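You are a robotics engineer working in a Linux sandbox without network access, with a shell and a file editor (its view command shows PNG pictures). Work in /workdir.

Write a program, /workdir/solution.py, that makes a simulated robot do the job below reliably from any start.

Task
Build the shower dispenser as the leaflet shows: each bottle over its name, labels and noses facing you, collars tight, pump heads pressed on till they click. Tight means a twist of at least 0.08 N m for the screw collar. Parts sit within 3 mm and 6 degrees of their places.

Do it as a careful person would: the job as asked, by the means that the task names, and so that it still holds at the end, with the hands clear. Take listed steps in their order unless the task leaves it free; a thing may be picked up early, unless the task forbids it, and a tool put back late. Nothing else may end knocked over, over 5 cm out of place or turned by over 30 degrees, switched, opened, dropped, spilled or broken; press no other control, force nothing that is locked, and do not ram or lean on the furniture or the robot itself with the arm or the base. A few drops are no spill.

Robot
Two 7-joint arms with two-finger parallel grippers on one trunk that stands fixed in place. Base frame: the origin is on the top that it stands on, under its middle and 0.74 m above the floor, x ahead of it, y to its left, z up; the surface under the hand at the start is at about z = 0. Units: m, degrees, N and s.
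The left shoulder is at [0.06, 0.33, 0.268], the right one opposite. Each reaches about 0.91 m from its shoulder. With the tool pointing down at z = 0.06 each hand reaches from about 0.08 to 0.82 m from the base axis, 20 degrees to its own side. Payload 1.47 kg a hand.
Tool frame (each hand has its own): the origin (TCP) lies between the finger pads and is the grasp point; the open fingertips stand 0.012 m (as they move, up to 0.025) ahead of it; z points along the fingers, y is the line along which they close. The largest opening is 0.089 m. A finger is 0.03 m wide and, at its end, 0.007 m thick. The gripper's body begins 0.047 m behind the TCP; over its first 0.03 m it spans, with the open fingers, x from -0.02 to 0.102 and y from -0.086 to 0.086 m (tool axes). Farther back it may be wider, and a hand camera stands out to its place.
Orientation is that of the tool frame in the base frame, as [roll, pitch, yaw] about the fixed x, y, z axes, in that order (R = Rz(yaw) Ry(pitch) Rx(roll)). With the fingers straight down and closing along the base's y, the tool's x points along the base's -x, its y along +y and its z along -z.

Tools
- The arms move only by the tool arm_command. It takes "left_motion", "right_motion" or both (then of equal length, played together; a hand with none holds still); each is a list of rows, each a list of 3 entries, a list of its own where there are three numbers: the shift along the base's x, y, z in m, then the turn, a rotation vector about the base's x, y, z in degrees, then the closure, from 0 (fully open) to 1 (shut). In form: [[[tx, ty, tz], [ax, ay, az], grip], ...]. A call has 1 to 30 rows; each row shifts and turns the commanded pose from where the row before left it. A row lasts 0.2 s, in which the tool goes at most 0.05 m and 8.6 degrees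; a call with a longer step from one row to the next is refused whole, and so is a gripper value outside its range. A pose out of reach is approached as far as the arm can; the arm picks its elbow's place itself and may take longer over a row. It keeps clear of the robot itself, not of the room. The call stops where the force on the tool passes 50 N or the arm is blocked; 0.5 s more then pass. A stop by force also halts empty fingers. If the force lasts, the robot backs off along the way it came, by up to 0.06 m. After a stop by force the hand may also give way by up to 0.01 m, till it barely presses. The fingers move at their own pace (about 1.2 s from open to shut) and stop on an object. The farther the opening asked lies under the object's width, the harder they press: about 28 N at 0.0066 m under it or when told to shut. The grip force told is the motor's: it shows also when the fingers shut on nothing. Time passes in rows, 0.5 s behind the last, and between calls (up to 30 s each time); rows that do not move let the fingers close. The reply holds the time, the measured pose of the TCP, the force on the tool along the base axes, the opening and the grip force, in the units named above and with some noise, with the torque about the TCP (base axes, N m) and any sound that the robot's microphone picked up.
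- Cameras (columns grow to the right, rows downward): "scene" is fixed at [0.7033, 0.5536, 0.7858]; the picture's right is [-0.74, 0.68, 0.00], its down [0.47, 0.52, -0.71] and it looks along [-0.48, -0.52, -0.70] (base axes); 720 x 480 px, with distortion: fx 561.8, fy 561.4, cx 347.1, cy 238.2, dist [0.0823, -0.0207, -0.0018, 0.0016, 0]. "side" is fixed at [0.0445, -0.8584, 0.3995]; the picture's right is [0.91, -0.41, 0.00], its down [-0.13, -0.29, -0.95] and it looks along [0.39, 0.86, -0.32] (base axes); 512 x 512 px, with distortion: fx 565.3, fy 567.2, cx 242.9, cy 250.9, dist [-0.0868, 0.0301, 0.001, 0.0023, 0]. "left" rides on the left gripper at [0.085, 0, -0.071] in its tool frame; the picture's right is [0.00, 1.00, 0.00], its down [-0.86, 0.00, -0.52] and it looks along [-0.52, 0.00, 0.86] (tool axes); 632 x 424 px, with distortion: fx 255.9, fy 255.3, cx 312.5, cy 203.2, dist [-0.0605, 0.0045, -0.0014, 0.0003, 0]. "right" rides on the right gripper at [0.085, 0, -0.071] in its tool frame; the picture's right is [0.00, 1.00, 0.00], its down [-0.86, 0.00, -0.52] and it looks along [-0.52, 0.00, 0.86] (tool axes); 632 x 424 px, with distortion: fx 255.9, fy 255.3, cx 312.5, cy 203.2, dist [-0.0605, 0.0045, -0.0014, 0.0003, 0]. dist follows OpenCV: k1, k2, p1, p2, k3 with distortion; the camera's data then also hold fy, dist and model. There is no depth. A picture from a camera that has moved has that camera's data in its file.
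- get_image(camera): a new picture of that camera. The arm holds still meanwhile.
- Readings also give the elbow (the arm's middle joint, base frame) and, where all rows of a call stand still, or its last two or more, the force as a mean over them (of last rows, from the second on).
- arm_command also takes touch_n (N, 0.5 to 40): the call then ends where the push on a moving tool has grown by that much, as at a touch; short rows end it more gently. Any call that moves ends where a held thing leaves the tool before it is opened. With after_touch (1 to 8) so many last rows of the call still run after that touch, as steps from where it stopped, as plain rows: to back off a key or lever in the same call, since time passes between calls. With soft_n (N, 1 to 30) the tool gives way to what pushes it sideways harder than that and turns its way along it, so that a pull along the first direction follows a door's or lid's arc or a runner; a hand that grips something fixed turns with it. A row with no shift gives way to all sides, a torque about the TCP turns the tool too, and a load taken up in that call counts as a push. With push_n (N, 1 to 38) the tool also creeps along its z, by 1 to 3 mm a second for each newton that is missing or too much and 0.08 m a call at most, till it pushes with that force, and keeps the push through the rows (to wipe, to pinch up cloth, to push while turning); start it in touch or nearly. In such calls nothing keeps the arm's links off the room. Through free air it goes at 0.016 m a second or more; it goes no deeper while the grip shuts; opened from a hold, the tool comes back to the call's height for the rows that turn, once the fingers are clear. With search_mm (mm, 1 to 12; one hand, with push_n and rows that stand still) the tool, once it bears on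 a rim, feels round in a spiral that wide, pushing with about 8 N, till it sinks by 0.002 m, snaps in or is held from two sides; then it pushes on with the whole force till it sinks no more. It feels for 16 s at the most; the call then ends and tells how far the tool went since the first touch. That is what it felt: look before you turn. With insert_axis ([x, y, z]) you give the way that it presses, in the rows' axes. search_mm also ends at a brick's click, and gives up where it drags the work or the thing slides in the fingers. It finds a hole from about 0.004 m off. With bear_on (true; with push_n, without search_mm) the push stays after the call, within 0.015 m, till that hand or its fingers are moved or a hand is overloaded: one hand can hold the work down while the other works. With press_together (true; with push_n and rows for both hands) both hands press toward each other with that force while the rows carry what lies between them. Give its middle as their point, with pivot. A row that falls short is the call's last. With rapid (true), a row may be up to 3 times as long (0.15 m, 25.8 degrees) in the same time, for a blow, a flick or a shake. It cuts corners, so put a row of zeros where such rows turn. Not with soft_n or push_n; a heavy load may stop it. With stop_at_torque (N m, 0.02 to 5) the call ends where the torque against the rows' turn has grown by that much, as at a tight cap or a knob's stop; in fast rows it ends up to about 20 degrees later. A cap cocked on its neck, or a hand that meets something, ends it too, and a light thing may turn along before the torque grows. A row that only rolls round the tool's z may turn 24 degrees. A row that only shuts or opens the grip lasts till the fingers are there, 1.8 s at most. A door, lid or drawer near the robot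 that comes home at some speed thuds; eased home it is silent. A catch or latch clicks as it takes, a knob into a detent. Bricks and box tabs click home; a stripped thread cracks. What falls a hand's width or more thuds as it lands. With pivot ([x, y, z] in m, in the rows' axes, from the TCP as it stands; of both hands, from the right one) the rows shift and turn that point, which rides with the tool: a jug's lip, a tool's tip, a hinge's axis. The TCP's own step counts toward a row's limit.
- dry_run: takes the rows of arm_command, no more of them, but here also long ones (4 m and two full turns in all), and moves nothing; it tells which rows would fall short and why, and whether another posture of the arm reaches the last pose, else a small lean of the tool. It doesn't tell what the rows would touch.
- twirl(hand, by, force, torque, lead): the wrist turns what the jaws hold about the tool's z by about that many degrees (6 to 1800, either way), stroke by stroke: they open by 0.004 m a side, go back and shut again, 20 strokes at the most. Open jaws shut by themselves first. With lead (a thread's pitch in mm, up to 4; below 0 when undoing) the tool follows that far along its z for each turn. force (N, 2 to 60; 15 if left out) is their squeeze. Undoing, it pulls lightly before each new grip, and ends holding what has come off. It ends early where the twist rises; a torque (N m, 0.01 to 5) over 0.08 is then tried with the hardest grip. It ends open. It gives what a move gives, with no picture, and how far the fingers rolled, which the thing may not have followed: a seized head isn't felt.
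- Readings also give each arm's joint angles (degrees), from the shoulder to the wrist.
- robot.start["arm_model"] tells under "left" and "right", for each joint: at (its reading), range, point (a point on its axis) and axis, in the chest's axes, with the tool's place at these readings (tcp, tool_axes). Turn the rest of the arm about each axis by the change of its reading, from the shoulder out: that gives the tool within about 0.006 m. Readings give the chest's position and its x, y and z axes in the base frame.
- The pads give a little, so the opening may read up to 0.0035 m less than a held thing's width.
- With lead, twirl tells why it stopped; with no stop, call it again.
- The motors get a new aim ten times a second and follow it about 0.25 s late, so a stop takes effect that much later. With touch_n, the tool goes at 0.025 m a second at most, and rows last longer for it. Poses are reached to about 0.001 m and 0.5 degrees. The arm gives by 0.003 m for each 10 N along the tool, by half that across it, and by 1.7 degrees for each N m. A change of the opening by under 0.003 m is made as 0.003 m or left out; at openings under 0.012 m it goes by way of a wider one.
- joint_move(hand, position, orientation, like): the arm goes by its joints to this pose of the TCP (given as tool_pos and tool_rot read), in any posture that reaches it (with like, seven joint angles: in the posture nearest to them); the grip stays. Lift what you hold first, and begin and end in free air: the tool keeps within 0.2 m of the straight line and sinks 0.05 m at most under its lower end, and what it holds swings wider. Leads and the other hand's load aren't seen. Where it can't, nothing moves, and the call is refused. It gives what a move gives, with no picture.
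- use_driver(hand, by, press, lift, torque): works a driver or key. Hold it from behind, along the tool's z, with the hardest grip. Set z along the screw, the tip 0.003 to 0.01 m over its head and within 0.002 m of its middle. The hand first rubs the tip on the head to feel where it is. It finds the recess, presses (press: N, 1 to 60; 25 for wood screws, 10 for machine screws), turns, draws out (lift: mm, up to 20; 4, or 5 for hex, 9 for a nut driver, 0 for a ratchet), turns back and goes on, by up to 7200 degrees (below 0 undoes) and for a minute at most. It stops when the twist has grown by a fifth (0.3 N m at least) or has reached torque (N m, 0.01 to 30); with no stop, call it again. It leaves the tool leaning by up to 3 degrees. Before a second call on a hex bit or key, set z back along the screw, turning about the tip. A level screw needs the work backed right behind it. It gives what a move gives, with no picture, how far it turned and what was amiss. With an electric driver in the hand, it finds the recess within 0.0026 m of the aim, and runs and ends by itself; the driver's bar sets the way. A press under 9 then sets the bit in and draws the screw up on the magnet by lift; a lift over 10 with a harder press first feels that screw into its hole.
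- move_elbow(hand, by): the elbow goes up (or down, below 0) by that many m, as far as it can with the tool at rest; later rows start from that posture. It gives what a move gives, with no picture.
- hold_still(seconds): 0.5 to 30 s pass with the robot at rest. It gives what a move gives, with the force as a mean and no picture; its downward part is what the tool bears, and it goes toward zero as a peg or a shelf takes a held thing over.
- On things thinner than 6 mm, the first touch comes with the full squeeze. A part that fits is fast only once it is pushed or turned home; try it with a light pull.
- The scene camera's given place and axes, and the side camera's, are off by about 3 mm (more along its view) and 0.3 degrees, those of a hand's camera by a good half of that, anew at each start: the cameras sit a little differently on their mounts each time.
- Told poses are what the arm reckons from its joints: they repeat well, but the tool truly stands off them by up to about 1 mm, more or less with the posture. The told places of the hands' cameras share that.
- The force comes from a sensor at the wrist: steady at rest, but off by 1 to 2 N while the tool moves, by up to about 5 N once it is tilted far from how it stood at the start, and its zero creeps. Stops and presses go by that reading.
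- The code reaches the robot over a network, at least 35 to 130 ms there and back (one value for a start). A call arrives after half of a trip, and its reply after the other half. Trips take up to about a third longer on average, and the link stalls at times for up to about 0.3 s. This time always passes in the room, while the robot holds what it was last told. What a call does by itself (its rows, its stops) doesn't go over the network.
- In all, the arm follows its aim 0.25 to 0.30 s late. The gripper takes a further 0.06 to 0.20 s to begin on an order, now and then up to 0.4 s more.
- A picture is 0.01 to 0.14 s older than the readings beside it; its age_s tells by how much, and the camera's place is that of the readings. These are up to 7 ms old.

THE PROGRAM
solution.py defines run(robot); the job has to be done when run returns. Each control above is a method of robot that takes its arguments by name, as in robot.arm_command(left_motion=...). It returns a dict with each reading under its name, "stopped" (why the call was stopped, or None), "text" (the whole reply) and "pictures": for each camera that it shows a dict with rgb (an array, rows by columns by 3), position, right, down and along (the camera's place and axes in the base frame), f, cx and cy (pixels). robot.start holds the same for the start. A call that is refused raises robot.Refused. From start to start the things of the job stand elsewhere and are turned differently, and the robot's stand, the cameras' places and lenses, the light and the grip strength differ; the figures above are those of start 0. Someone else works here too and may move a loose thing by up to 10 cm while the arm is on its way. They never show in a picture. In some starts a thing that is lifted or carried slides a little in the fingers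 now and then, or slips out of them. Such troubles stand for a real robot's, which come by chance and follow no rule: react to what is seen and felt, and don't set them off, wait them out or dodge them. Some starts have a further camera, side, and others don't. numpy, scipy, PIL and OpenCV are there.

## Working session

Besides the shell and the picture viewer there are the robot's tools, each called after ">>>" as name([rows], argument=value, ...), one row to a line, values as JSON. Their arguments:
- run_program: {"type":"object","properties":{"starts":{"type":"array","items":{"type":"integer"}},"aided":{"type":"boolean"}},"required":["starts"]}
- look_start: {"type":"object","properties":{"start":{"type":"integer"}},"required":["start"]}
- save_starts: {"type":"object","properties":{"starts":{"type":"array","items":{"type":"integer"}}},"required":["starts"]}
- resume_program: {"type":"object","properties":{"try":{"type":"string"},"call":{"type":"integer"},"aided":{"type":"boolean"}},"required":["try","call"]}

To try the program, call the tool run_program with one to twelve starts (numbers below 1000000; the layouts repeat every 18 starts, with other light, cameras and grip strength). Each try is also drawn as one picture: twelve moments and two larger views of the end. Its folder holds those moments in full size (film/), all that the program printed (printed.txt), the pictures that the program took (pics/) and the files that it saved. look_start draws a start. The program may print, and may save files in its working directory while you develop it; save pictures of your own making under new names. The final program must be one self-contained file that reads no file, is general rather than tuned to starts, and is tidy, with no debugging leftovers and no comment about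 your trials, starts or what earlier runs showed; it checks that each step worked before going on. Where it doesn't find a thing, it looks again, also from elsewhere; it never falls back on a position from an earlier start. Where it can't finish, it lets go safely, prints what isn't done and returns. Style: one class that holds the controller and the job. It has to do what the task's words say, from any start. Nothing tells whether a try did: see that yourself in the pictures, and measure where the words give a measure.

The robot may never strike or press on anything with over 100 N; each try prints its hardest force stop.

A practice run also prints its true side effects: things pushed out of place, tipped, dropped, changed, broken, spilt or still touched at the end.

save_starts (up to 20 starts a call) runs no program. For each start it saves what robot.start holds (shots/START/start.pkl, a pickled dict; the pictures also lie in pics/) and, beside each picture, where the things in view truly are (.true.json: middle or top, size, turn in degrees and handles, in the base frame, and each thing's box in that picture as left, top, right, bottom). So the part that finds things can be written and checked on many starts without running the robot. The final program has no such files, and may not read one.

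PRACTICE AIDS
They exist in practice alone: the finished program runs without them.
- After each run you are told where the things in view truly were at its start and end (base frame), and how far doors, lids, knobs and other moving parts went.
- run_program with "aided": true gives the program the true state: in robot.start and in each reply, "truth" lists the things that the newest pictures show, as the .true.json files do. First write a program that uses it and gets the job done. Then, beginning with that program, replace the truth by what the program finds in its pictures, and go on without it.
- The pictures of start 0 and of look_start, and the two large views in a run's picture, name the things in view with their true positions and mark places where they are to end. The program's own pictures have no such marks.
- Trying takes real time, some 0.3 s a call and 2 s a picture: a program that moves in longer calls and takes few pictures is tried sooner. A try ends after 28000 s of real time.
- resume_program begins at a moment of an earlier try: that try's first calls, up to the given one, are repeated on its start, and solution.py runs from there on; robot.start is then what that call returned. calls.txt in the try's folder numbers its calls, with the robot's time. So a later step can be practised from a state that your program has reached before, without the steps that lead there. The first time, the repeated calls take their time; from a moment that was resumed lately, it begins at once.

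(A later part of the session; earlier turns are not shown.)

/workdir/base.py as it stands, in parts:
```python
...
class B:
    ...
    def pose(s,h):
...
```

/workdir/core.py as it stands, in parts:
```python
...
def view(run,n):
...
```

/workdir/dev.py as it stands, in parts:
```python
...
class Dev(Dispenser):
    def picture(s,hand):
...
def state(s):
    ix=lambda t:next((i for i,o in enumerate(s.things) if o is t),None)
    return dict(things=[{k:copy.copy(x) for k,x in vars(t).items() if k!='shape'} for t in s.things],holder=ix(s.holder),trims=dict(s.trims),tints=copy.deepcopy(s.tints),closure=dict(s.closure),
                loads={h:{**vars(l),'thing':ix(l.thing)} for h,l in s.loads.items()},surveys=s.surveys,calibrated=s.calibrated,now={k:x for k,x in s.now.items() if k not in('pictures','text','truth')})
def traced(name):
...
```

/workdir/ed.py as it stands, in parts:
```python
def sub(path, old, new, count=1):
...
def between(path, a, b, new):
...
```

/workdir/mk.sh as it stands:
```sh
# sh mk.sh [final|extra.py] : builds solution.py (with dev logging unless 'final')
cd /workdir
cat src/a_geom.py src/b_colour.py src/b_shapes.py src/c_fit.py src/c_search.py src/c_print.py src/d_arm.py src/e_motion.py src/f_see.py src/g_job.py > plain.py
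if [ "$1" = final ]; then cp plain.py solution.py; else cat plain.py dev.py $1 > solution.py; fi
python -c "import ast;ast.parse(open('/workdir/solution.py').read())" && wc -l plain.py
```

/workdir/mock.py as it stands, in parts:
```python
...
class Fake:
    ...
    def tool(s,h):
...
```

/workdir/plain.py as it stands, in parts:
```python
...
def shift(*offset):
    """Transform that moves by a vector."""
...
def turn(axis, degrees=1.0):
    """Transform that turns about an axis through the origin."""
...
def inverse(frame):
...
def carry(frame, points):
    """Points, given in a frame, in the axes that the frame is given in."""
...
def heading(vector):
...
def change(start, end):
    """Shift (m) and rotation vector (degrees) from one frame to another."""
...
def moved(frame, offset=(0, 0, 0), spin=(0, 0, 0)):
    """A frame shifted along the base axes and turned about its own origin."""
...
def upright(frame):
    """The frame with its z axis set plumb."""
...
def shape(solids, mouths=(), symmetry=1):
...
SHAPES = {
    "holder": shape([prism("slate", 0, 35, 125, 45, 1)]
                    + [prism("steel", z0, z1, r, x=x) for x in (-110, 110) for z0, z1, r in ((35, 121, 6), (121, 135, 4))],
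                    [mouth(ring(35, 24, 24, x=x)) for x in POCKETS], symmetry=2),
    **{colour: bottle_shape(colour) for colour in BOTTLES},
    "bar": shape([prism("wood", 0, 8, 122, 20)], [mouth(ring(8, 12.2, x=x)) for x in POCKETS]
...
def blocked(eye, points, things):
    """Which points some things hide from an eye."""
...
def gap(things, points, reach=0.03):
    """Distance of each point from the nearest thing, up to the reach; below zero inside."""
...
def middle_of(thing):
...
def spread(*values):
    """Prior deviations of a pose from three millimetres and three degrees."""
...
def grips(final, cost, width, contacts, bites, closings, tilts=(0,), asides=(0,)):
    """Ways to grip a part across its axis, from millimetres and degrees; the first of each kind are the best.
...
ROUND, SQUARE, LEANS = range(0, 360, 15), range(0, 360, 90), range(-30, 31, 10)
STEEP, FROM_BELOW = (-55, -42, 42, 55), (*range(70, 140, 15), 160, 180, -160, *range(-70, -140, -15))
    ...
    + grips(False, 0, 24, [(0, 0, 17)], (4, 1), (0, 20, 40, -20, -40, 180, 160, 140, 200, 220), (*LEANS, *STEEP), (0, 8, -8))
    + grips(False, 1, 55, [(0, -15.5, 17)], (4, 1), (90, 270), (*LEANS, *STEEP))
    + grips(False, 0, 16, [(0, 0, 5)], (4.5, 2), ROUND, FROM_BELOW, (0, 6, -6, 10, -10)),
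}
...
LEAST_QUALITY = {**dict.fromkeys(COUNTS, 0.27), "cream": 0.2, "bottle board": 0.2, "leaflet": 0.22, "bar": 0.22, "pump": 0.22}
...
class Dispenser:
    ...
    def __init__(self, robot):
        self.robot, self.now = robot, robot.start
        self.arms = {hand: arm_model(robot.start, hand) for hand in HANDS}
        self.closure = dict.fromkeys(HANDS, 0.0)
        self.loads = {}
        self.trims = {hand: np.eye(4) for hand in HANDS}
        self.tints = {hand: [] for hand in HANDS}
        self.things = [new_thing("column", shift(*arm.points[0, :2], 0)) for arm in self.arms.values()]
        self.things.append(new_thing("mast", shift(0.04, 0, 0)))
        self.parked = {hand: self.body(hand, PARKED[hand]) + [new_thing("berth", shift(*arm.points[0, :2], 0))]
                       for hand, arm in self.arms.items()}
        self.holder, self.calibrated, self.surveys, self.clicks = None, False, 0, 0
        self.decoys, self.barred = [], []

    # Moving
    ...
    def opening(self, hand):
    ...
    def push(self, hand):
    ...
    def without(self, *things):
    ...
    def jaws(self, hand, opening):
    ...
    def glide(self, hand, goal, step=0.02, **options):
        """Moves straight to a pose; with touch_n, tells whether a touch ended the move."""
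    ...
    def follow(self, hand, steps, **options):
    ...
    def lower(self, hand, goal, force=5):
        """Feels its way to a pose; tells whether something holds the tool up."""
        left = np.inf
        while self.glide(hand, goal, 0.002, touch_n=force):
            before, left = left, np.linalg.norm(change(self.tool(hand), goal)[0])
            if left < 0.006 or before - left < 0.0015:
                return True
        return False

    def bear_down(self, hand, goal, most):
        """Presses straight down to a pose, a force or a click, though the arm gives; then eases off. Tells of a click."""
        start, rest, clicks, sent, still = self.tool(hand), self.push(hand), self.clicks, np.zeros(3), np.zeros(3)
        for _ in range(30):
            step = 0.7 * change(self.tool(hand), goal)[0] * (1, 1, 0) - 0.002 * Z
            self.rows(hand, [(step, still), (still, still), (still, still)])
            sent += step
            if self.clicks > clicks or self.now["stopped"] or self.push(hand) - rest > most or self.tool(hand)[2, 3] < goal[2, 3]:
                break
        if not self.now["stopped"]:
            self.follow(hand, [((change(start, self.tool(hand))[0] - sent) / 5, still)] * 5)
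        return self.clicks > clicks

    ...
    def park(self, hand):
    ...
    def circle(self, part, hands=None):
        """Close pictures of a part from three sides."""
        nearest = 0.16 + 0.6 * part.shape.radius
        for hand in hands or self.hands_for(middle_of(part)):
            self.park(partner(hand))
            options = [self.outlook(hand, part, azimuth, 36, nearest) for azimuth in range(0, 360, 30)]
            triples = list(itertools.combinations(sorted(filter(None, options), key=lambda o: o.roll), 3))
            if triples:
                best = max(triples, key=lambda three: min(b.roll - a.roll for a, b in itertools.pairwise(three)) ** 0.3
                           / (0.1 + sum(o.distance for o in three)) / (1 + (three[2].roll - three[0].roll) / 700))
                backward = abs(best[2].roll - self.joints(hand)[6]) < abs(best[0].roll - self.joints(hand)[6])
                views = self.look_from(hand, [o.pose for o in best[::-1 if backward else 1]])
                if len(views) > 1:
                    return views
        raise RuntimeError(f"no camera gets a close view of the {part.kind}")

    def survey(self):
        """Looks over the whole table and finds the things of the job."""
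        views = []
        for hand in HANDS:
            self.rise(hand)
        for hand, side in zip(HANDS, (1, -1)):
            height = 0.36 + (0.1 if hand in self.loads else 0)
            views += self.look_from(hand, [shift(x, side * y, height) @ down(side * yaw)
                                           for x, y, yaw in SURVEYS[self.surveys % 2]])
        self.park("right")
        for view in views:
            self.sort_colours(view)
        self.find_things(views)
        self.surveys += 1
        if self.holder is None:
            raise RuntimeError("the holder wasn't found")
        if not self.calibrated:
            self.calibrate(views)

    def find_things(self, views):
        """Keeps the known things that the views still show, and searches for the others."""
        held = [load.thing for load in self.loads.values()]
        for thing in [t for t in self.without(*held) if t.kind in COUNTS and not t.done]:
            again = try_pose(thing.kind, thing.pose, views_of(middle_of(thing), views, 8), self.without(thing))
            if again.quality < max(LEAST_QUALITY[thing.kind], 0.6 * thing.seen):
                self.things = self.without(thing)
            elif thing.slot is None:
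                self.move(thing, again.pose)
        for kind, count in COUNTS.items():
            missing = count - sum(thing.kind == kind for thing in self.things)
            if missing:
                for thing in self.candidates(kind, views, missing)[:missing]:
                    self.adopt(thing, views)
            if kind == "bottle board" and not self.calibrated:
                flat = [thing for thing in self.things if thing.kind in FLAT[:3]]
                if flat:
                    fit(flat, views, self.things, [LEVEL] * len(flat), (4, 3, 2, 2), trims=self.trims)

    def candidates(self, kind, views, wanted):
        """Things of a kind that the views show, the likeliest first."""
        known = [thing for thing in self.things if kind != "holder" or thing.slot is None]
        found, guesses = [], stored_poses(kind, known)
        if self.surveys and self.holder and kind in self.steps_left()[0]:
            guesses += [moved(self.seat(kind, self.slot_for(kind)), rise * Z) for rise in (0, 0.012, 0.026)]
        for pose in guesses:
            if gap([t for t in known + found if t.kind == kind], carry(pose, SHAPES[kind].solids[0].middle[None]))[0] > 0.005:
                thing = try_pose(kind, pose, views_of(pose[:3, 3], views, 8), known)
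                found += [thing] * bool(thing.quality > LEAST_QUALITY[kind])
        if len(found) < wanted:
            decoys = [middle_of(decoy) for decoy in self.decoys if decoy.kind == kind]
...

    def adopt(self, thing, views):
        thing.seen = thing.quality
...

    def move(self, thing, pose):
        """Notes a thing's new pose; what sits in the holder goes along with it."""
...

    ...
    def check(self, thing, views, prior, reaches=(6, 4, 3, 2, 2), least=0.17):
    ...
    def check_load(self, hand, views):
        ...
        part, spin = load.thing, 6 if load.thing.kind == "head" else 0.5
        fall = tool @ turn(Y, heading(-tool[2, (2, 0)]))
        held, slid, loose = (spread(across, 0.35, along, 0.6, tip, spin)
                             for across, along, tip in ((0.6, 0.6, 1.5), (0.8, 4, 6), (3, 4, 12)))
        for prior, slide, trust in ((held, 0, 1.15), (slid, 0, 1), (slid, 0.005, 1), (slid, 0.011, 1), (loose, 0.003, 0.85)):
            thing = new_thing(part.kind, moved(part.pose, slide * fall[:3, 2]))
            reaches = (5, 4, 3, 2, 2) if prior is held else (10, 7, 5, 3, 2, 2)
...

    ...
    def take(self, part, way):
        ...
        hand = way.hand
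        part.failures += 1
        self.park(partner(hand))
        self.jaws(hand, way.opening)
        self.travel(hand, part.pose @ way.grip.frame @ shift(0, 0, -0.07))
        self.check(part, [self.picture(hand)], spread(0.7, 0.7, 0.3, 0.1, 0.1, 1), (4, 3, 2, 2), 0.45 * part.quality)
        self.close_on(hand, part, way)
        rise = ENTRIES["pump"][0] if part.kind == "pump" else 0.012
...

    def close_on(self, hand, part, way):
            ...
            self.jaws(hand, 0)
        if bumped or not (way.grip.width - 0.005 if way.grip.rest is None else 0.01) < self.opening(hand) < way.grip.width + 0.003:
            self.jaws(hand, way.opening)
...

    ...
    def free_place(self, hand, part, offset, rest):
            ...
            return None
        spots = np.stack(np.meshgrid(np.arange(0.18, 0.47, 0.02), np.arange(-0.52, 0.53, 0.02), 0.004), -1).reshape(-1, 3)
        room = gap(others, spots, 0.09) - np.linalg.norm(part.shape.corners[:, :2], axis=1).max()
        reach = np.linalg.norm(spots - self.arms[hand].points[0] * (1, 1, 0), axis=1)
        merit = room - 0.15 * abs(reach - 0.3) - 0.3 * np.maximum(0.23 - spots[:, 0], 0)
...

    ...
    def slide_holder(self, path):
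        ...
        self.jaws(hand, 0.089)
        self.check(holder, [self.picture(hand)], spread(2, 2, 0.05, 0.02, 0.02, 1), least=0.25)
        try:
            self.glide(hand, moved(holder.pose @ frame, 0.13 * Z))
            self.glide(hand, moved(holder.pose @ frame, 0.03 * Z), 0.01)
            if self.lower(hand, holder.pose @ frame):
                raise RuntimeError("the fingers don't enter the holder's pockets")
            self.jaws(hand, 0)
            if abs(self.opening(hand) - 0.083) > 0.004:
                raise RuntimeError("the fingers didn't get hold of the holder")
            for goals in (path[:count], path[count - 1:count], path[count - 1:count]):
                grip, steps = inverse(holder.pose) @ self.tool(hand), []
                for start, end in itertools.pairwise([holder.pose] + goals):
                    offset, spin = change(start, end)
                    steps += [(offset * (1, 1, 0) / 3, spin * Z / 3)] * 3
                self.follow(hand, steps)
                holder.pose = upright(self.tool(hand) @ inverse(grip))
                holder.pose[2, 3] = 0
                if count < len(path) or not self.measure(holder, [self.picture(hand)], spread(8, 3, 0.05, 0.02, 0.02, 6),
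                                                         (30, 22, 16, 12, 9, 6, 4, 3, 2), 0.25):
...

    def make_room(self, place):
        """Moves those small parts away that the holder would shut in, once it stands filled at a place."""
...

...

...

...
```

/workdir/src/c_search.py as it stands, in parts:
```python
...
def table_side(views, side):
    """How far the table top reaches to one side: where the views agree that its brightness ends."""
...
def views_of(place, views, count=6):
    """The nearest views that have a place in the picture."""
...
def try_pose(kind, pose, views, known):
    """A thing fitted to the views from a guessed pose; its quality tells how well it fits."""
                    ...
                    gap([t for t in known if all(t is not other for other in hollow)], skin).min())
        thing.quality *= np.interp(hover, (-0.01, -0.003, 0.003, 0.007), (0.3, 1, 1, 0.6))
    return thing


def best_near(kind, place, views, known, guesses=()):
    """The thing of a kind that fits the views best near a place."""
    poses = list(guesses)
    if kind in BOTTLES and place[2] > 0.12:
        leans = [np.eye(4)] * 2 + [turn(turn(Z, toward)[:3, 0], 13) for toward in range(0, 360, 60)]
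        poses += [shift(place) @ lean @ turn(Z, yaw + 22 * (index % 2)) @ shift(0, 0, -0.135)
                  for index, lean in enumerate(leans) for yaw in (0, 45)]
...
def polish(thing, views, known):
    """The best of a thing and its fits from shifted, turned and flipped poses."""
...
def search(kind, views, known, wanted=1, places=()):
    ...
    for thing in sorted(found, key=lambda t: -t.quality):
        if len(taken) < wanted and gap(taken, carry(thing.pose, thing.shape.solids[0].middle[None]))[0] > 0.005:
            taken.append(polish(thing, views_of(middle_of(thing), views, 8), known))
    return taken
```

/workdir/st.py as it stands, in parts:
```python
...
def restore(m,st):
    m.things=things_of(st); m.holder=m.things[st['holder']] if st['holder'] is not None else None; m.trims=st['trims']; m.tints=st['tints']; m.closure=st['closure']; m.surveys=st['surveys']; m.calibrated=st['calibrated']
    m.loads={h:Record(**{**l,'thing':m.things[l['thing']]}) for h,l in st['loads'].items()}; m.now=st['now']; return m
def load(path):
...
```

```bash
cd /workdir && cat src/b_shapes.py | sed -n 60,187p
```

```text
LOW, ANY = (0.02,), (0.015, 0.03, 0.05, 0.075, 0.11)
SIGNS = {
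    "leaflet": [("white", 0.15, (0.03, 0.08), 4)], "holder": [("slate", 0.09, LOW, 2)],
    "pump board": [("board", 0.14, LOW, 6)], "bottle board": [("board", 0.1, LOW, 6)],
    "bar": [("dark", 0.024, (0.01, 0.022), 8)], "green": [("green", 0.046, ANY, 2)], "brown": [("brown", 0.046, ANY, 4)],
    "cream": [("cream", 0.046, ANY, 6), ("dark", 0.017, (0.138,), 3)], "pump": [("black", 0.014, ANY, 6)],
    "collar": [("gold", 0.032, ANY, 7)], "head": [("black", 0.024, ANY, 7)],
}
TABLE = ((0.06, 0.76), (-0.62, 0.62))


def project(view, points):
    """Pixel places of points in a view."""
    local = carry(view.inward, points)
    flat = local[..., :2] / np.maximum(local[..., 2:], 1e-3)
    x, y = flat[..., 0], flat[..., 1]
    square = np.minimum(x * x + y * y, 3.0)
    k1, k2, p1, p2, k3 = view.dist
    gain = 1 + square * (k1 + square * (k2 + square * k3)) + 2 * (p1 * y + p2 * x)
    return (flat * gain[..., None] + square[..., None] * np.array([p2, p1])) * view.focal + view.centre


def in_picture(view, pixels, border=2):
    return ((pixels > border) & (pixels < np.array(view.image.shape[1::-1]) - 1 - border)).all(-1)


def sample(image, pixels):
    """Image values at a table of pixel places."""
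    return cv2.remap(image, pixels.astype(np.float32), None, cv2.INTER_LINEAR,
                     borderMode=cv2.BORDER_REPLICATE).astype(np.float32)


def pierce(piece, origin, rays):
    """At which multiple of each ray it enters a solid; infinite where it misses."""
    depth = np.full(len(rays), np.inf)
    toward = piece.middle - origin
    along = unit(rays) @ toward
    close = (toward @ toward - along ** 2 < piece.radius ** 2) & (along > -piece.radius)
    if close.any():
        slope = rays[close] @ piece.planes[:, :3].T + 1e-15
        cross = -(piece.planes[:, :3] @ origin + piece.planes[:, 3]) / slope
        enter, leave = np.where(slope < 0, cross, 0).max(1), np.where(slope > 0, cross, np.inf).min(1)
        depth[close] = np.where((enter < leave) & (enter > 0), enter, np.inf)
    return depth


def blocked(eye, points, things):
    """Which points some things hide from an eye."""
    hidden = np.zeros(len(points), bool)
    for thing in things:
        frame = inverse(thing.pose)
        for piece in thing.shape.solids:
            hidden |= pierce(piece, carry(frame, eye), (points - eye) @ frame[:3, :3].T) < 0.99
    return hidden


def gap(things, points, reach=0.03):
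    """Distance of each point from the nearest thing, up to the reach; below zero inside."""
    distance = np.full(len(points), reach)
    for thing in things:
        local = carry(inverse(thing.pose), points)
        near = np.flatnonzero(np.linalg.norm(local - thing.shape.middle, axis=1) < thing.shape.radius + reach)
        for piece in thing.shape.solids if len(near) else ():
            close = near[np.linalg.norm(local[near] - piece.middle, axis=1) < piece.radius + reach]
            outside = (local[close] @ piece.planes[:, :3].T + piece.planes[:, 3]).max(1, initial=-1)
            distance[close] = np.minimum(distance[close], outside)
    return distance


def clearance(movers, obstacles, reach=0.03):
    """Least distance of some things from the table and from other things, up to the reach."""
    least = reach
    for mover in movers:
        skin = carry(mover.pose, mover.shape.skin)
        least = min(least, skin[:, 2].min())
        for other in obstacles:
            if np.linalg.norm(middle_of(other) - middle_of(mover)) < other.shape.radius + mover.shape.radius + least:
                ahead = gap([other], skin, reach).min()
                least = min(least, ahead)
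                if ahead < reach:
                    least = min(least, gap([mover], carry(other.pose, other.shape.skin), reach).min())
            if least < -0.004:
                return least
    return least


def middle_of(thing):
    return carry(thing.pose, thing.shape.middle)


def outline(thing, view, others):
    """Points on a thing's visible outline: place, outward direction in the picture, colour inside."""
    to_camera = view.inward @ thing.pose
    eye = inverse(to_camera)[:3, 3]
    pieces = thing.shape.solids + [m for m in thing.shape.mouths if unit(eye - m.middle) @ m.facing > 0.25]
    points, normals, owners = [], [], []
    for index, piece in enumerate(pieces):
        local = carry(to_camera, piece.corners)
        if local[:, 2].min() < 0.01:
            continue
        flat = local[:, :2] / local[:, 2:] * view.focal
        order = cv2.convexHull(flat.astype(np.float32), returnPoints=False).ravel()
        order = np.r_[order, order[0]]
        sides = np.diff(flat[order], axis=0)
        run = np.r_[0, np.cumsum(np.linalg.norm(sides, axis=1))]
        count = int(np.clip(run[-1] / 3, 6, 110))
        at = np.interp((np.arange(count) + 0.5) / count * run[-1], run, np.arange(len(run)))
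        side = at.astype(int)
        first, second = piece.corners[order[side]], piece.corners[order[side + 1]]
        points.append(first + (second - first) * (at - side)[:, None])
        normals.append(unit(sides[side][:, ::-1] * [1, -1]))
        owners.append(np.full(count, index))
    if not points:
        return np.zeros((0, 3)), np.zeros((0, 2)), np.zeros(0, str)
    points, normals, owners = carry(thing.pose, np.vstack(points)), np.vstack(normals), np.concatenate(owners)
    colours = np.array([piece.colour for piece in pieces])[owners]
    local = carry(view.inward, points)
    beside = local + 1.5 * np.c_[normals / view.focal, np.zeros(len(local))] * local[:, 2:]
    keep = in_picture(view, project(view, points), 5)
    for other in [thing] + others:
        frame = inverse(view.inward @ other.pose)
        for index, piece in enumerate(other.shape.solids):
            depth = pierce(piece, frame[:3, 3], beside @ frame[:3, :3].T)
            hidden = (depth < 0.985) | (np.isfinite(depth) & (colours == piece.colour))
            keep &= ~hidden | ((owners == index) & (other is thing))
    return points[keep], normals[keep], colours[keep]
```

```bash
cd /workdir && cat src/c_print.py; sed -n 1,59p src/b_shapes.py; cat mock.py t1.py core.py ed.py
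```

```text
def print_strength(face, across, along, views, others):
    """How strongly lines of print show on a face (its z is the normal); None where no view tells."""
    grid = np.stack(np.meshgrid(np.arange(-across, across + 1), np.arange(-along, along + 1), 0), -1)[:, :, 0]
    points, readings = carry(face, grid * MM), []
    for view in views:
        eye, pixels = view.camera[:3, 3], project(view, points)
        steps = np.diff(pixels[:2, :2], axis=0)[0, 0], np.diff(pixels[:2, :2], axis=1)[0, 0]
        detail = abs(np.linalg.det(steps)) / np.linalg.norm(steps[1])
        if unit(eye - face[:3, 3]) @ face[:3, 2] < 0.3 or detail < 0.35 or not in_picture(view, pixels).all():
            continue
        clear = ndimage.minimum_filter(~blocked(eye, points.reshape(-1, 3), others + view.arms).reshape(points.shape[:2]), 15)
        if clear.mean() > 0.4:
            light = sample(view.image, pixels).mean(2)
            lines = ndimage.gaussian_filter(light, (1, 2.5)) - ndimage.gaussian_filter(light, (3.5, 2.5))
            readings.append((detail * clear.mean(), 100 * np.sqrt(np.mean(lines[clear] ** 2)) / (light[clear].mean() + 30)))
    if readings:
        return np.mean([strength for detail, strength in readings if detail > 0.7 * max(readings)[0]])
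    return None


def face_forward(thing, views, others, margin=1.55):
    """Turns a bottle's or the holder's frame so that its print is at -y; tells whether that is sure."""
    if thing.kind == "holder":
        face, size, plain = shift(0, -0.0345, 0.035), (90, 7), 4.0
    else:
        face, size, plain = shift(0, -0.023, 0.058) @ turn(X, 90), (10, 33), 1.6
    poses = [thing.pose @ turn(Z, yaw) for yaw in np.arange(0, 360, 360 / thing.shape.symmetry)]
    strengths = [print_strength(pose @ face, *size, views, others) for pose in poses]
    ranks = np.array([plain if strength is None else strength for strength in strengths])
    thing.pose = poses[np.argmax(ranks)]
    second, first = np.sort(ranks)[-2:]
    return first > margin * second


def bottle_shape(colour):
    body = solid(colour, ring(0, 21, 21, 5), ring(3, 23, 23, 7), ring(96, 23, 23, 7), ring(102, 20, 20, 8),
                 ring(107, 13))
    return shape([body, prism(colour, 106, 135, 10.8)], [mouth(ring(135, 8.5))], symmetry=4)


@functools.cache
def hand_shape(opening):
    """Gripper and wrist in the tool frame, at an opening in whole millimetres."""
    half, tip = opening / 2, fingertip(opening * MM) / MM
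    pieces = []
    for side in (1, -1):
        pieces += [
            solid("black", ring(tip, 15, 3.5, y=side * (half + 3.5)), ring(tip - 10, 15, 3.5, y=side * (half + 3.5)),
                  ring(tip - 24, 15, 7.5, y=side * (half + 7.5)), ring(tip - 37, 15, 7.5, y=side * (half + 7.5))),
            solid("black", ring(tip - 37, 15, 8, y=side * (half + 9)), ring(tip - 61, 15, 16, y=side * (half + 20)),
                  ring(tip - 76, 8, 26, y=side * (half + 24)))]
    pieces += [solid("white", ring(-46, 21, 40), ring(-59, 27, 54), ring(-90, 33, 55), ring(-150, 40, 55, 30)),
               prism("white", -125, -79, 18, 21, x=-44), prism("black", -106, -60, 22, 18, x=93),
               solid("black", ring(-128, 12, 12, x=42), ring(-85, 12, 12, x=80)),
               prism("white", -188, -150, 41, 58, 38), prism("white", -300, -185, 46)]
    return shape(pieces)


def fingertip(opening):
    """How far the fingertips stand ahead of the TCP."""
    return np.sqrt(0.055 ** 2 - (opening / 2 - 0.009) ** 2) - 0.030


BOTTLES = ("green", "cream", "brown")
POCKETS = np.array([-66, 0, 66])
SHAPES = {
    "holder": shape([prism("slate", 0, 35, 125, 45, 1)]
                    + [prism("steel", z0, z1, r, x=x) for x in (-110, 110) for z0, z1, r in ((35, 121, 6), (121, 135, 4))],
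                    [mouth(ring(35, 24, 24, x=x)) for x in POCKETS], symmetry=2),
    **{colour: bottle_shape(colour) for colour in BOTTLES},
    "bar": shape([prism("wood", 0, 8, 122, 20)], [mouth(ring(8, 12.2, x=x)) for x in POCKETS]
                 + [mouth(ring(8, 4.8, x=x)) for x in (-110, 110)], symmetry=2),
    "pump": shape([prism("black", 2, 14, 7), prism("black", 14, 32.7, 3.75), prism("white", 0, 2, 11),
                   prism("white", -30, 0, 7.5), prism("white", -118, -30, 2.5)], symmetry=0),
    "collar": shape([solid("gold", ring(0, 15.7), ring(21.5, 15.7), ring(23, 14.5))],
                    [mouth(ring(23, 7.5)), mouth(ring(0, 12), -Z)], symmetry=0),
    "head": shape([solid("black", ring(13.4, 12), ring(20.8, 12), ring(22, 10.8)), prism("black", 0, 13.4, 8.3),
                   solid("black", hoop(-10, 17.1, 3.4, 90), hoop(-35.4, 16.3, 3.6, 115)),
                   solid("black", hoop(-35.4, 16.3, 3.6, 115), hoop(-40, 10.6, 3.4, 141))], [mouth(ring(0, 4.2), -Z)]),
    "bottle board": shape([prism("board", 0, 8, 135, 80)]
                          + [prism("wood", 8, 16, 3, 26, x=x, y=-45) for x in (-33, 33)]),
    "pump board": shape([prism("board", 0, 8, 95, 100), prism("wood", 120, 130, 90, 20, y=70)]
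                        + [prism("wood", 8, 120, 5, 20, x=x, y=70) for x in (-85, 85)]),
    "leaflet": shape([solid("white", ring(2, 210, 2, y=-94), ring(265, 210, 2, y=94)), prism("white", 0, 3, 210, 96)]),
    "column": shape([prism("white", 0, 15, 66), prism("white", 15, 200, 55), prism("white", 200, 350, 66)]),
    "berth": shape([prism("white", 0, 350, 115)]),
    "limb": shape([prism("white", -60, 340, 60)]),
    "mast": shape([prism("white", 0, 45, 48), prism("black", 45, 130, 56), prism("black", 130, 800, 28)]),
}
FLAT = ("holder", "bottle board", "pump board", "leaflet")
DARK_IN_PLACES = ("black", "slate", "steel", "wood", "gold", "white") + BOTTLES
LOOK_ALIKE = {"black": DARK_IN_PLACES, "dark": DARK_IN_PLACES, "slate": ("black",), "cream": ("white", "wood"), "white": ("cream",)}
CHANCE = np.random.default_rng(1)
import sys,time
from core import *
class Fake:
    class Refused(Exception): pass
    def __init__(s):
        s.start=pickle.load(open('/workdir/shots/0/start.pkl','rb')); s.now=dict(s.start); s.arms={h:arm_model(s.start,h) for h in HANDS}; s.t=0
    def put(s,h,T,j):
        s.now=dict(s.now); s.now[h+'_tool_pos']=T[:3,3].copy(); s.now[h+'_tool_rot']=Rotation.from_matrix(T[:3,:3]).as_euler('xyz',degrees=True); s.now[h+'_joint angles']=j; s.now['stopped']=None; s.now['text']='heard: click'
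    def tool(s,h):
        T=shift(s.now[h+'_tool_pos']); T[:3,:3]=Rotation.from_euler('xyz',s.now[h+'_tool_rot'],degrees=True).as_matrix(); return T
    def arm_command(s,**k):
        h='left' if 'left_motion' in k else 'right'; T=s.tool(h); j=np.array(s.now[h+'_joint angles'],float)
        for o,sp,g in k[h+'_motion']:
            T=moved(T,o,sp); j2=posture(s.arms[h],T,j); s.t+=.2
            if j2 is None: s.bad=getattr(s,'bad',0)+1
            else: j=j2
        s.put(h,T,j); s.now[h+'_opening']=max(.089*(1-g),s.width); s.t+=.7; return s.now
    def joint_move(s,hand,position,orientation,like):
        T=shift(position); T[:3,:3]=Rotation.from_euler('xyz',orientation,degrees=True).as_matrix(); s.t+=1+abs(np.array(like)-s.now[hand+'_joint angles']).max()/55; s.put(hand,T,np.array(like)); return s.now
    def twirl(s,**k): s.now['stopped']='twist'; s.t+=60; return s.now
    width=0
class M(Dispenser):
    def picture(s,h): s.robot.t+=2; return Record(hand=h)
    def measure(s,*a,**k): return True
    def check_load(s,*a,**k): pass
    def survey(s):
        if s.surveys: raise SystemError('resurvey')
        for h in HANDS: s.rise(h)
        for k in (0,1):
          for hand, side in zip(HANDS, (1, -1)): assert len(s.look_from(hand, [shift(x, side * y, .36) @ down(side * yaw) for x, y, yaw in SURVEYS[k]]))==5
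        s.park('right'); s.things+=s.T; s.holder=[t for t in s.T if t.kind=='holder'][0]; s.surveys=1
        for h in HANDS: s.circle(s.holder,[h])
    def study(s,p): s.circle(p); s.say+=" ?"*(p.kind in ("collar","head") and not any(t.done for t in s.things)); p.sure=p.kind not in BOTTLES or p.pose[2,2]>.9
    def close_on(s,h,p,w): s.robot.width=w.grip.width; Dispenser.close_on(s,h,p,w); s.robot.width=0; s.robot.width=min(w.grip.width,.013)
    def let_go(s,h):
        Dispenser.let_go(s,h)
    def slide_holder(s,path):
        s.robot.width=.083; h,f,c=s.holder_grip(path); s.say+=f' H{h[0]}{c}/{len(path)}'; Dispenser.slide_holder(s,path); s.robot.width=0
    def way_to_grip(s,p):
        t0=time.time(); w=Dispenser.way_to_grip(s,p); s.say+=(f" {p.kind[:2]}{w.hand[0].upper()}{w.cost:.0f}"+('' if w.final else '*') if w else f' {p.kind[:2]}NONE')+(f'[{time.time()-t0:.0f}s]' if time.time()-t0>3 else ''); return w
    def set_down(s,h):
        p=s.loads[h].thing; r=s.loads[h].grip.rest; Dispenser.set_down(s,h); p.pose[2,3]=0 if r is None else r[2,3]; s.say+='s' if r is None else 'P'
if __name__=='__main__':
  for n in map(int,sys.argv[1:]):
    m=M(Fake()); m.T=fitted(n)[0]; m.say=''; t0=time.time()
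    try: m.run()
    except SystemError: pass
    print(n,m.say,f'bad {getattr(m.robot,"bad",0)} sim {m.robot.t:.0f} cpu {time.time()-t0:.0f}',flush=True)
from mock import *
import collections,warnings; warnings.simplefilter('ignore')
def why(m,p):
    print('  part',p.kind,middle_of(p)*1e3,'z',p.pose[:3,2]*10,'near',[(t.kind,round(clearance([Record(shape=p.shape,pose=moved(p.pose,.0*Z))],[t],.05)*1e3)) for t in m.without(p) if 0 ] )
    o=m.without(p)
    for h in m.hands_for(middle_of(p)):
        rows=[]
        for g in GRIPS[p.kind]:
            tool=p.pose@g.frame
            if angle(tool[:3,2],-Z)>=62: continue
            j=posture(m.arms[h],tool)
            if j is None: rows.append((-9,'ik')); continue
            H=new_hand(tool,g.width+.006); sk=carry(tool,H.shape.skin)
            c=min([(sk[:,2].min(),'table')]+[(min(gap([t],sk).min(),gap([H],carry(t.pose,t.shape.skin)).min()),t.kind) for t in o])
            f=m.forearm_room(h,j,o)
            w=m.approach(h,p,g,o); nxt=''
            if w: nxt='seat' if g.final and m.seating(h,p,inverse(g.frame)) is not None else 'noseat'
            rows.append((round(c[0]*1e3,1),c[1],f'fin{int(g.final)} t{angle(tool[:3,2],-Z):.0f} f{f*1e3:.0f} back{m.stance(h,tool@shift(0,0,-.07),g.width+.02,m.things)*1e3:.0f} {nxt}'))
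        print('  ',h,len(rows),'ik',sum(r[1]=='ik' for r in rows),sorted([r for r in rows if r[1]!='ik'],reverse=True)[:3])
class W(M):
    def way_to_grip(s,p):
        w=M.way_to_grip(s,p)
        if not w: why(s,p)
        return w
    def travel(s,h,goal):
        try: return M.travel(s,h,goal)
        except RuntimeError:
            j=posture(s.arms[h],goal); ob=s.obstacles(h); print('  travel',h,s.tool(h)[:3,3]*1e3,s.joints(h),goal[:3,3]*1e3,j,[x[0] for x in s.shafts(h,s.tool(h),s.joints(h),ob)],j is not None and [x[0] for x in s.shafts(h,goal,j,ob)]); raise
for n in map(int,sys.argv[1:]):
    m=W(Fake()); m.T=fitted(n)[0]; m.say=''; t0=time.time()
    try: m.run()
    except SystemError: pass
    print(n,m.say,f'bad {getattr(m.robot,"bad",0)} sim {m.robot.t:.0f} cpu {time.time()-t0:.0f}',flush=True)
exec(open('/workdir/plain.py').read())
import pickle
np.set_printoptions(linewidth=200,precision=1,suppress=True)
KIND={'slate holder':'holder','square green bottle':'green','square cream bottle':'cream','square brown bottle':'brown','locking bar':'bar','dip-tube pump':'pump','screw collar':'collar','pump head':'head','dispenser leaflet':'leaflet','pump board':'pump board','bottle board':'bottle board'}
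def mkview(v):
    p=v['pic']; cam=shift(p['position']); cam[:3,:3]=Rotation.from_matrix(np.array([p['right'],p['down'],p['along']]).T).as_matrix()
    tool=shift(v['pose'][0]); tool[:3,:3]=v['pose'][1]
    return Record(maps={},rgb=p['rgb'],image=cv2.GaussianBlur(p['rgb'].astype(np.float32),(0,0),.6),told=cam,camera=cam,inward=inverse(cam),focal=np.array([p['f'],p['fy']]),centre=np.array([p['cx'],p['cy']]),dist=np.array(p['dist'],float),hand=v.get('hand'),tool=tool,tag=v.get('tag'),
       arms=[new_hand(tool,v['open'])])
def truthings(T):
    out=[]
    for t in T:
        if t['name'] not in KIND: continue
        k=KIND[t['name']]; s=SHAPES[k]
        o=new_thing(k,shift(t['centre'])@turn(Z,t['yaw'])@shift(-s.middle)); vars(o).update(tilt=t['tilt'],centre=np.array(t['centre']),yaw=t['yaw']); out.append(o)
    return out
def draw(view,things,others,c,half,size=300,rot=True,col=(255,0,255)):
    uv=project(view,np.array(c)); k=2*half/size
    M=np.array([[k,0,uv[0]-half],[0,k,uv[1]-half]])
    im=cv2.warpAffine(np.ascontiguousarray(view.rgb[:,:,::-1]),M,(size,size),flags=cv2.INTER_CUBIC|cv2.WARP_INVERSE_MAP)
    for t in things:
        P,N,C=outline(t,view,[o for o in others if o is not t]+view.arms)
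        for p in (project(view,P)-uv+half)/k: cv2.circle(im,(int(p[0]*16),int(p[1]*16)),14,col,-1,cv2.LINE_AA,4)
    return im[::-1,::-1].copy() if rot else im
def fitted(n):
    D=pickle.load(open(f'/workdir/runs/009_start{n}/data.pkl','rb')); T=truthings(D['truth']); F=pickle.load(open(f'/workdir/v/fit{n}.pkl','rb'))
    for t,p,q in zip(T,F['poses'],F['q']): t.pose=p; t.q=q
    return T,F
def labelled(n):
    import ds
    D=ds.data(n); V=[mkview(v) for v in D['views']]; T,F=fitted(n)
    for v in V: v.camera=v.told@F['trims'][v.hand]; v.inward=inverse(v.camera)
    for h in HANDS:
        tint=np.median([t for t in (table_tint(v) for v in V[:10] if v.hand==h) if t is not None],axis=0)
        for v in V:
            if v.hand==h: v.image*=np.array([1.13,1.03,0.84])/tint
    return V,T
def things_of(st):
    T=[Record(**t,shape=SHAPES[t['kind']]) for t in st['things']]; return T
def view(run,n):
    d=pickle.load(open(f'/workdir/runs/{run}/views/{n}.pkl','rb')); v=Record(**d); v.rgb=cv2.imdecode(v.jpg,1)
    v.image=cv2.GaussianBlur(v.rgb.astype(np.float32),(0,0),.6); v.maps=colour_maps(v.image*(TABLE_TINT/v.tint).astype(np.float32))
    v.arms=[new_hand(p,o) if k=='hand' else new_thing(k,p) for k,p,o in v.arms]; v.things=things_of(v.state); return v
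def sub(path, old, new, count=1):
    path='/workdir/src/'+path+'.py' if '.' not in path else path
    s=open(path).read()
    assert old in s, (path, old[:60])
    open(path,'w').write(s.replace(old,new,count))
def between(path, a, b, new):
    path='/workdir/src/'+path+'.py' if '.' not in path else path
    s=open(path).read(); i=s.index(a); j=s.index(b,i) if b else len(s)
    open(path,'w').write(s[:i]+new+s[j:])
```

```bash
cd /workdir && cat > /tmp/e1.py <<'EOF'
from ed import *
# 1 table sides
sub('e_motion','''        self.decoys, self.barred = [], []
''','''        self.decoys, self.barred, self.sides = [], [], []
''')
sub('f_see','''        self.find_things(views)
        self.surveys += 1
        if self.holder is None:
''','''        self.sides = self.sides or [table_side(views, side) for side in (-1, 1)]
        self.find_things(views)
        self.surveys += 1
        if all(thing.kind != "holder" for thing in self.things):
''')
sub('g_job','''        spots = np.stack(np.meshgrid(np.arange(0.18, 0.47, 0.02), np.arange(-0.52, 0.53, 0.02), 0.004), -1).reshape(-1, 3)
        room = gap(others, spots, 0.09) - np.linalg.norm(part.shape.corners[:, :2], axis=1).max()
''','''        radius = np.linalg.norm(carry(rest, part.shape.corners)[:, :2], axis=1).max()
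        across = np.arange(self.sides[0] + 0.07 + radius, self.sides[1] - 0.07 - radius, 0.02)
        spots = np.stack(np.meshgrid(np.arange(0.18, 0.47, 0.02), across, 0.004), -1).reshape(-1, 3)
        spots = spots[(spots[:, 0] < 0.39) | (abs(spots[:, 1]) < 0.25)]
        room = gap(others, spots, 0.05 + radius) - radius
''')
# 2 holder
sub('f_see','''            if again.quality < max(LEAST_QUALITY[thing.kind], 0.6 * thing.seen):
''','''            empty = thing is self.holder and all(part.slot is None for part in self.things)
            if empty or again.quality < max(LEAST_QUALITY[thing.kind], 0.6 * thing.seen):
''')
sub('f_see','''"""Keeps the known things that the views still show, and searches for the others."""''','''"""Keeps the known things that the views still show, and searches for the others and the empty holder."""''')
between('f_see','    def adopt(','    def move(','''    def adopt(self, thing):
        thing.seen = thing.quality
        if thing.kind == "holder":
            if self.holder:
                thing.pose = thing.pose @ turn(Z, 180 * (thing.pose[:3, 0] @ self.holder.pose[:3, 0] < 0))
                self.move(self.holder, thing.pose)
            self.holder = thing
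        self.things.append(thing)

''')
sub('f_see','self.adopt(thing, views)','self.adopt(thing)')
sub('g_job','''1), least=0.25)
        try:
            self.glide(hand, moved(holder.pose @ frame, 0.13 * Z))
            self.glide(hand, moved(holder.pose @ frame, 0.03 * Z), 0.01)
            if self.lower(hand, holder.pose @ frame):
                raise RuntimeError("the fingers don't enter the holder's pockets")
            self.jaws(hand, 0)
            if abs(self.opening(hand) - 0.083) > 0.004:
                raise RuntimeError("the fingers didn't get hold of the holder")
            for goals in (path[:count], path[count - 1:count], path[count - 1:count]):
                grip, steps = inverse(holder.pose) @ self.tool(hand), []
                for start, end in itertools.pairwise([holder.pose] + goals):
                    offset, spin = change(start, end)
                    steps += [(offset * (1, 1, 0) / 3, spin * Z / 3)] * 3
                self.follow(hand, steps)
                holder.pose = upright(self.tool(hand) @ inverse(grip))
                holder.pose[2, 3] = 0
''','''1), least=0.3)
        try:
            self.grip_holder(hand, holder.pose @ frame)
            for goals in (path[:count], path[count - 1:count], path[count - 1:count]):
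                self.drag_holder(hand, goals)
''')
sub('g_job','''    def make_room(''','''    def grip_holder(self, hand, goal):
        """Grips the holder and takes a part of its weight, so that it slides easily."""
        self.glide(hand, moved(goal, 0.13 * Z))
        if self.lower(hand, goal):
            raise RuntimeError("the fingers don't enter the holder's pockets")
        rest = self.push(hand)
        self.jaws(hand, 0)
        if abs(self.opening(hand) - 0.083) > 0.004:
            raise RuntimeError("the fingers didn't get hold of the holder")
        for _ in range(6):
            if self.push(hand) > rest - 6:
                self.follow(hand, [(0.0015 * Z, np.zeros(3))])

    def drag_holder(self, hand, goals):
        grip, steps = inverse(self.holder.pose) @ self.tool(hand), []
        for start, end in itertools.pairwise([self.holder.pose] + goals):
            offset, spin = change(start, end)
            steps += [(offset * (1, 1, 0) / 3, spin * Z / 3)] * 3
        try:
            self.follow(hand, steps)
        finally:
            self.holder.pose = upright(self.tool(hand) @ inverse(grip))
            self.holder.pose[2, 3] = 0

    def make_room(''')
# 3 duplicates
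sub('c_search','''        thing.quality *= np.interp(hover, (-0.01, -0.003, 0.003, 0.007), (0.3, 1, 1, 0.6))
    return thing
''','''        thing.quality *= np.interp(hover, (-0.01, -0.003, 0.003, 0.007), (0.3, 1, 1, 0.6))
    thing.quality *= is_new(thing, known)
    return thing


def is_new(thing, known):
    """Whether a thing is another one than the known things of its kind."""
    twins = [other for other in known if other.kind == thing.kind]
    return gap(twins, carry(thing.pose, thing.shape.solids[0].middle[None]))[0] > 0.003
''')
sub('c_search','''gap(taken, carry(thing.pose, thing.shape.solids[0].middle[None]))[0] > 0.005:
            taken.append(polish(thing, views_of(middle_of(thing), views, 8), known))''','''is_new(thing, taken):
            taken.append(polish(thing, views_of(middle_of(thing), views, 8), known + taken))''')
sub('f_see','''            if gap([t for t in known + found if t.kind == kind], carry(pose, SHAPES[kind].solids[0].middle[None]))[0] > 0.005:
                thing = try_pose(kind, pose, views_of(pose[:3, 3], views, 8), known)
                found += [thing] * bool(thing.quality > LEAST_QUALITY[kind])
''','''            thing = try_pose(kind, pose, views_of(pose[:3, 3], views, 8), known + found)
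            found += [thing] * bool(thing.quality > LEAST_QUALITY[kind])
''')
# 4 hidden part
sub('g_job','''        self.check(part, [self.picture(hand)], spread(0.7, 0.7, 0.3, 0.1, 0.1, 1), (4, 3, 2, 2), 0.45 * part.quality)
''','''        view = self.picture(hand)
        if blocked(view.camera[:3, 3], carry(part.pose, part.shape.skin), self.without(part) + view.arms).mean() < 0.5:
            self.check(part, [view], spread(0.7, 0.7, 0.3, 0.1, 0.1, 1), (4, 3, 2, 2), 0.45 * part.quality)
''')
# 5
sub('d_arm','''    + grips(False, 1, 55, [(0, -15.5, 17)], (4, 1), (90, 270), (*LEANS, *STEEP))
''','')
sub('g_job','(way.grip.width - 0.005 if way.grip.rest is None else 0.01)','(way.grip.width - 0.005 if way.final else 0.01)')
# 6
between('e_motion','''        left = np.inf
''','    def bear_down','''        left = np.inf
        while True:
            touched = self.glide(hand, goal, 0.002, touch_n=force)
            before, left = left, np.linalg.norm(change(self.tool(hand), goal)[0])
            if left < (0.006 if touched else 0.0015) or before - left < 0.0015:
                return touched

''')
# 7
sub('f_see','''        raise RuntimeError(f"no camera gets''','''        part.failures += 1
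        raise RuntimeError(f"no camera gets''')
# 8
sub('f_see','''        fall = tool @ turn(Y, heading(-tool[2, (2, 0)]))
''','''        fall = tool @ shift((load.offset @ load.grip.contact)[:3, 3]) @ turn(Y, heading(-tool[2, (2, 0)]) / 2)
''')
sub('f_see','''        for prior, slide, trust in ((held, 0, 1.15), (slid, 0, 1), (slid, 0.005, 1), (slid, 0.011, 1), (loose, 0.003, 0.85)):
''','''        guesses = [(held, 0, 1.15), (loose, 0.003, 0.85)] + [(slid, by, 1) for by in (-0.005, 0, 0.005, 0.011)]
        for prior, slide, trust in guesses:
''')
sub('/workdir/mock.py',"s.park('right'); s.things+=s.T;","s.sides=[-.55,.55]; s.park('right'); s.things+=s.T;")
sub('/workdir/st.py',"m.now=st['now'];","m.now=st['now']; m.sides=st.get('sides') or [-.55,.55];")
sub('/workdir/dev.py',"surveys=s.surveys,","surveys=s.surveys,sides=s.sides,")
EOF
python /tmp/e1.py 2>&1 || (PYTHONPATH=/workdir python /tmp/e1.py); sh mk.sh; for f in runs/016*/log.txt; do grep -A40 '> slide_holder' $f | grep -m1 '< measure' | grep -o ' q0\.[0-9]* h' ; done | tr '\n' ' '
```

```text
1835 plain.py
 q0.49 h  q0.43 h  q0.47 h  q0.12 h  q0.50 h  q0.45 h  q0.51 h  q0.46 h  q0.40 h 
```

```bash
cd /workdir && grep -c "def grip_holder\|def is_new" plain.py; grep -n '> survey\|< adopt\|!!\|find_things' runs/016_start47/log.txt | tail -22 | cut -c1-150; ls /tmp/*.py 2>/dev/null | head
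```

```text
2
761: 555  1369  < find_things cpu1 left [ 1.5 -2.7 -0.3] [-0.8  1.   1.9] right [0.6 0.4 1.9] [-0.6  0.1 -0.3]
764: 555  1369   !! study no camera gets a close view of the head
765: 555  1369 > survey
788: 577  1406  > find_things
789: 577  1406  < find_things cpu1 left [ 1.5 -2.7 -0.3] [-0.8  1.   1.9] right [0.6 0.4 1.9] [-0.6  0.1 -0.3]
792: 577  1406   !! study no camera gets a close view of the head
793: 577  1406 > survey
816: 599  1441  > find_things
817: 599  1441  < find_things cpu1 left [ 1.5 -2.7 -0.3] [-0.8  1.   1.9] right [0.6 0.4 1.9] [-0.6  0.1 -0.3]
820: 599  1441   !! study no camera gets a close view of the head
821: 599  1441 > survey
844: 621  1478  > find_things
845: 621  1478  < find_things cpu1 left [ 1.5 -2.7 -0.3] [-0.8  1.   1.9] right [0.6 0.4 1.9] [-0.6  0.1 -0.3]
848: 621  1478   !! study no camera gets a close view of the head
849: 621  1478 > survey
872: 643  1516  > find_things
873: 643  1516  < find_things cpu1 left [ 1.5 -2.7 -0.3] [-0.8  1.   1.9] right [0.6 0.4 1.9] [-0.6  0.1 -0.3]
876: 643  1516   !! study no camera gets a close view of the head
877: 643  1516 > survey
900: 665  1552  > find_things
901: 665  1552  < find_things cpu1 left [ 1.5 -2.7 -0.3] [-0.8  1.   1.9] right [0.6 0.4 1.9] [-0.6  0.1 -0.3]
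904: 665  1552   !! study no camera gets a close view of the head
/tmp/a.py
/tmp/add.py
/tmp/e1.py
```

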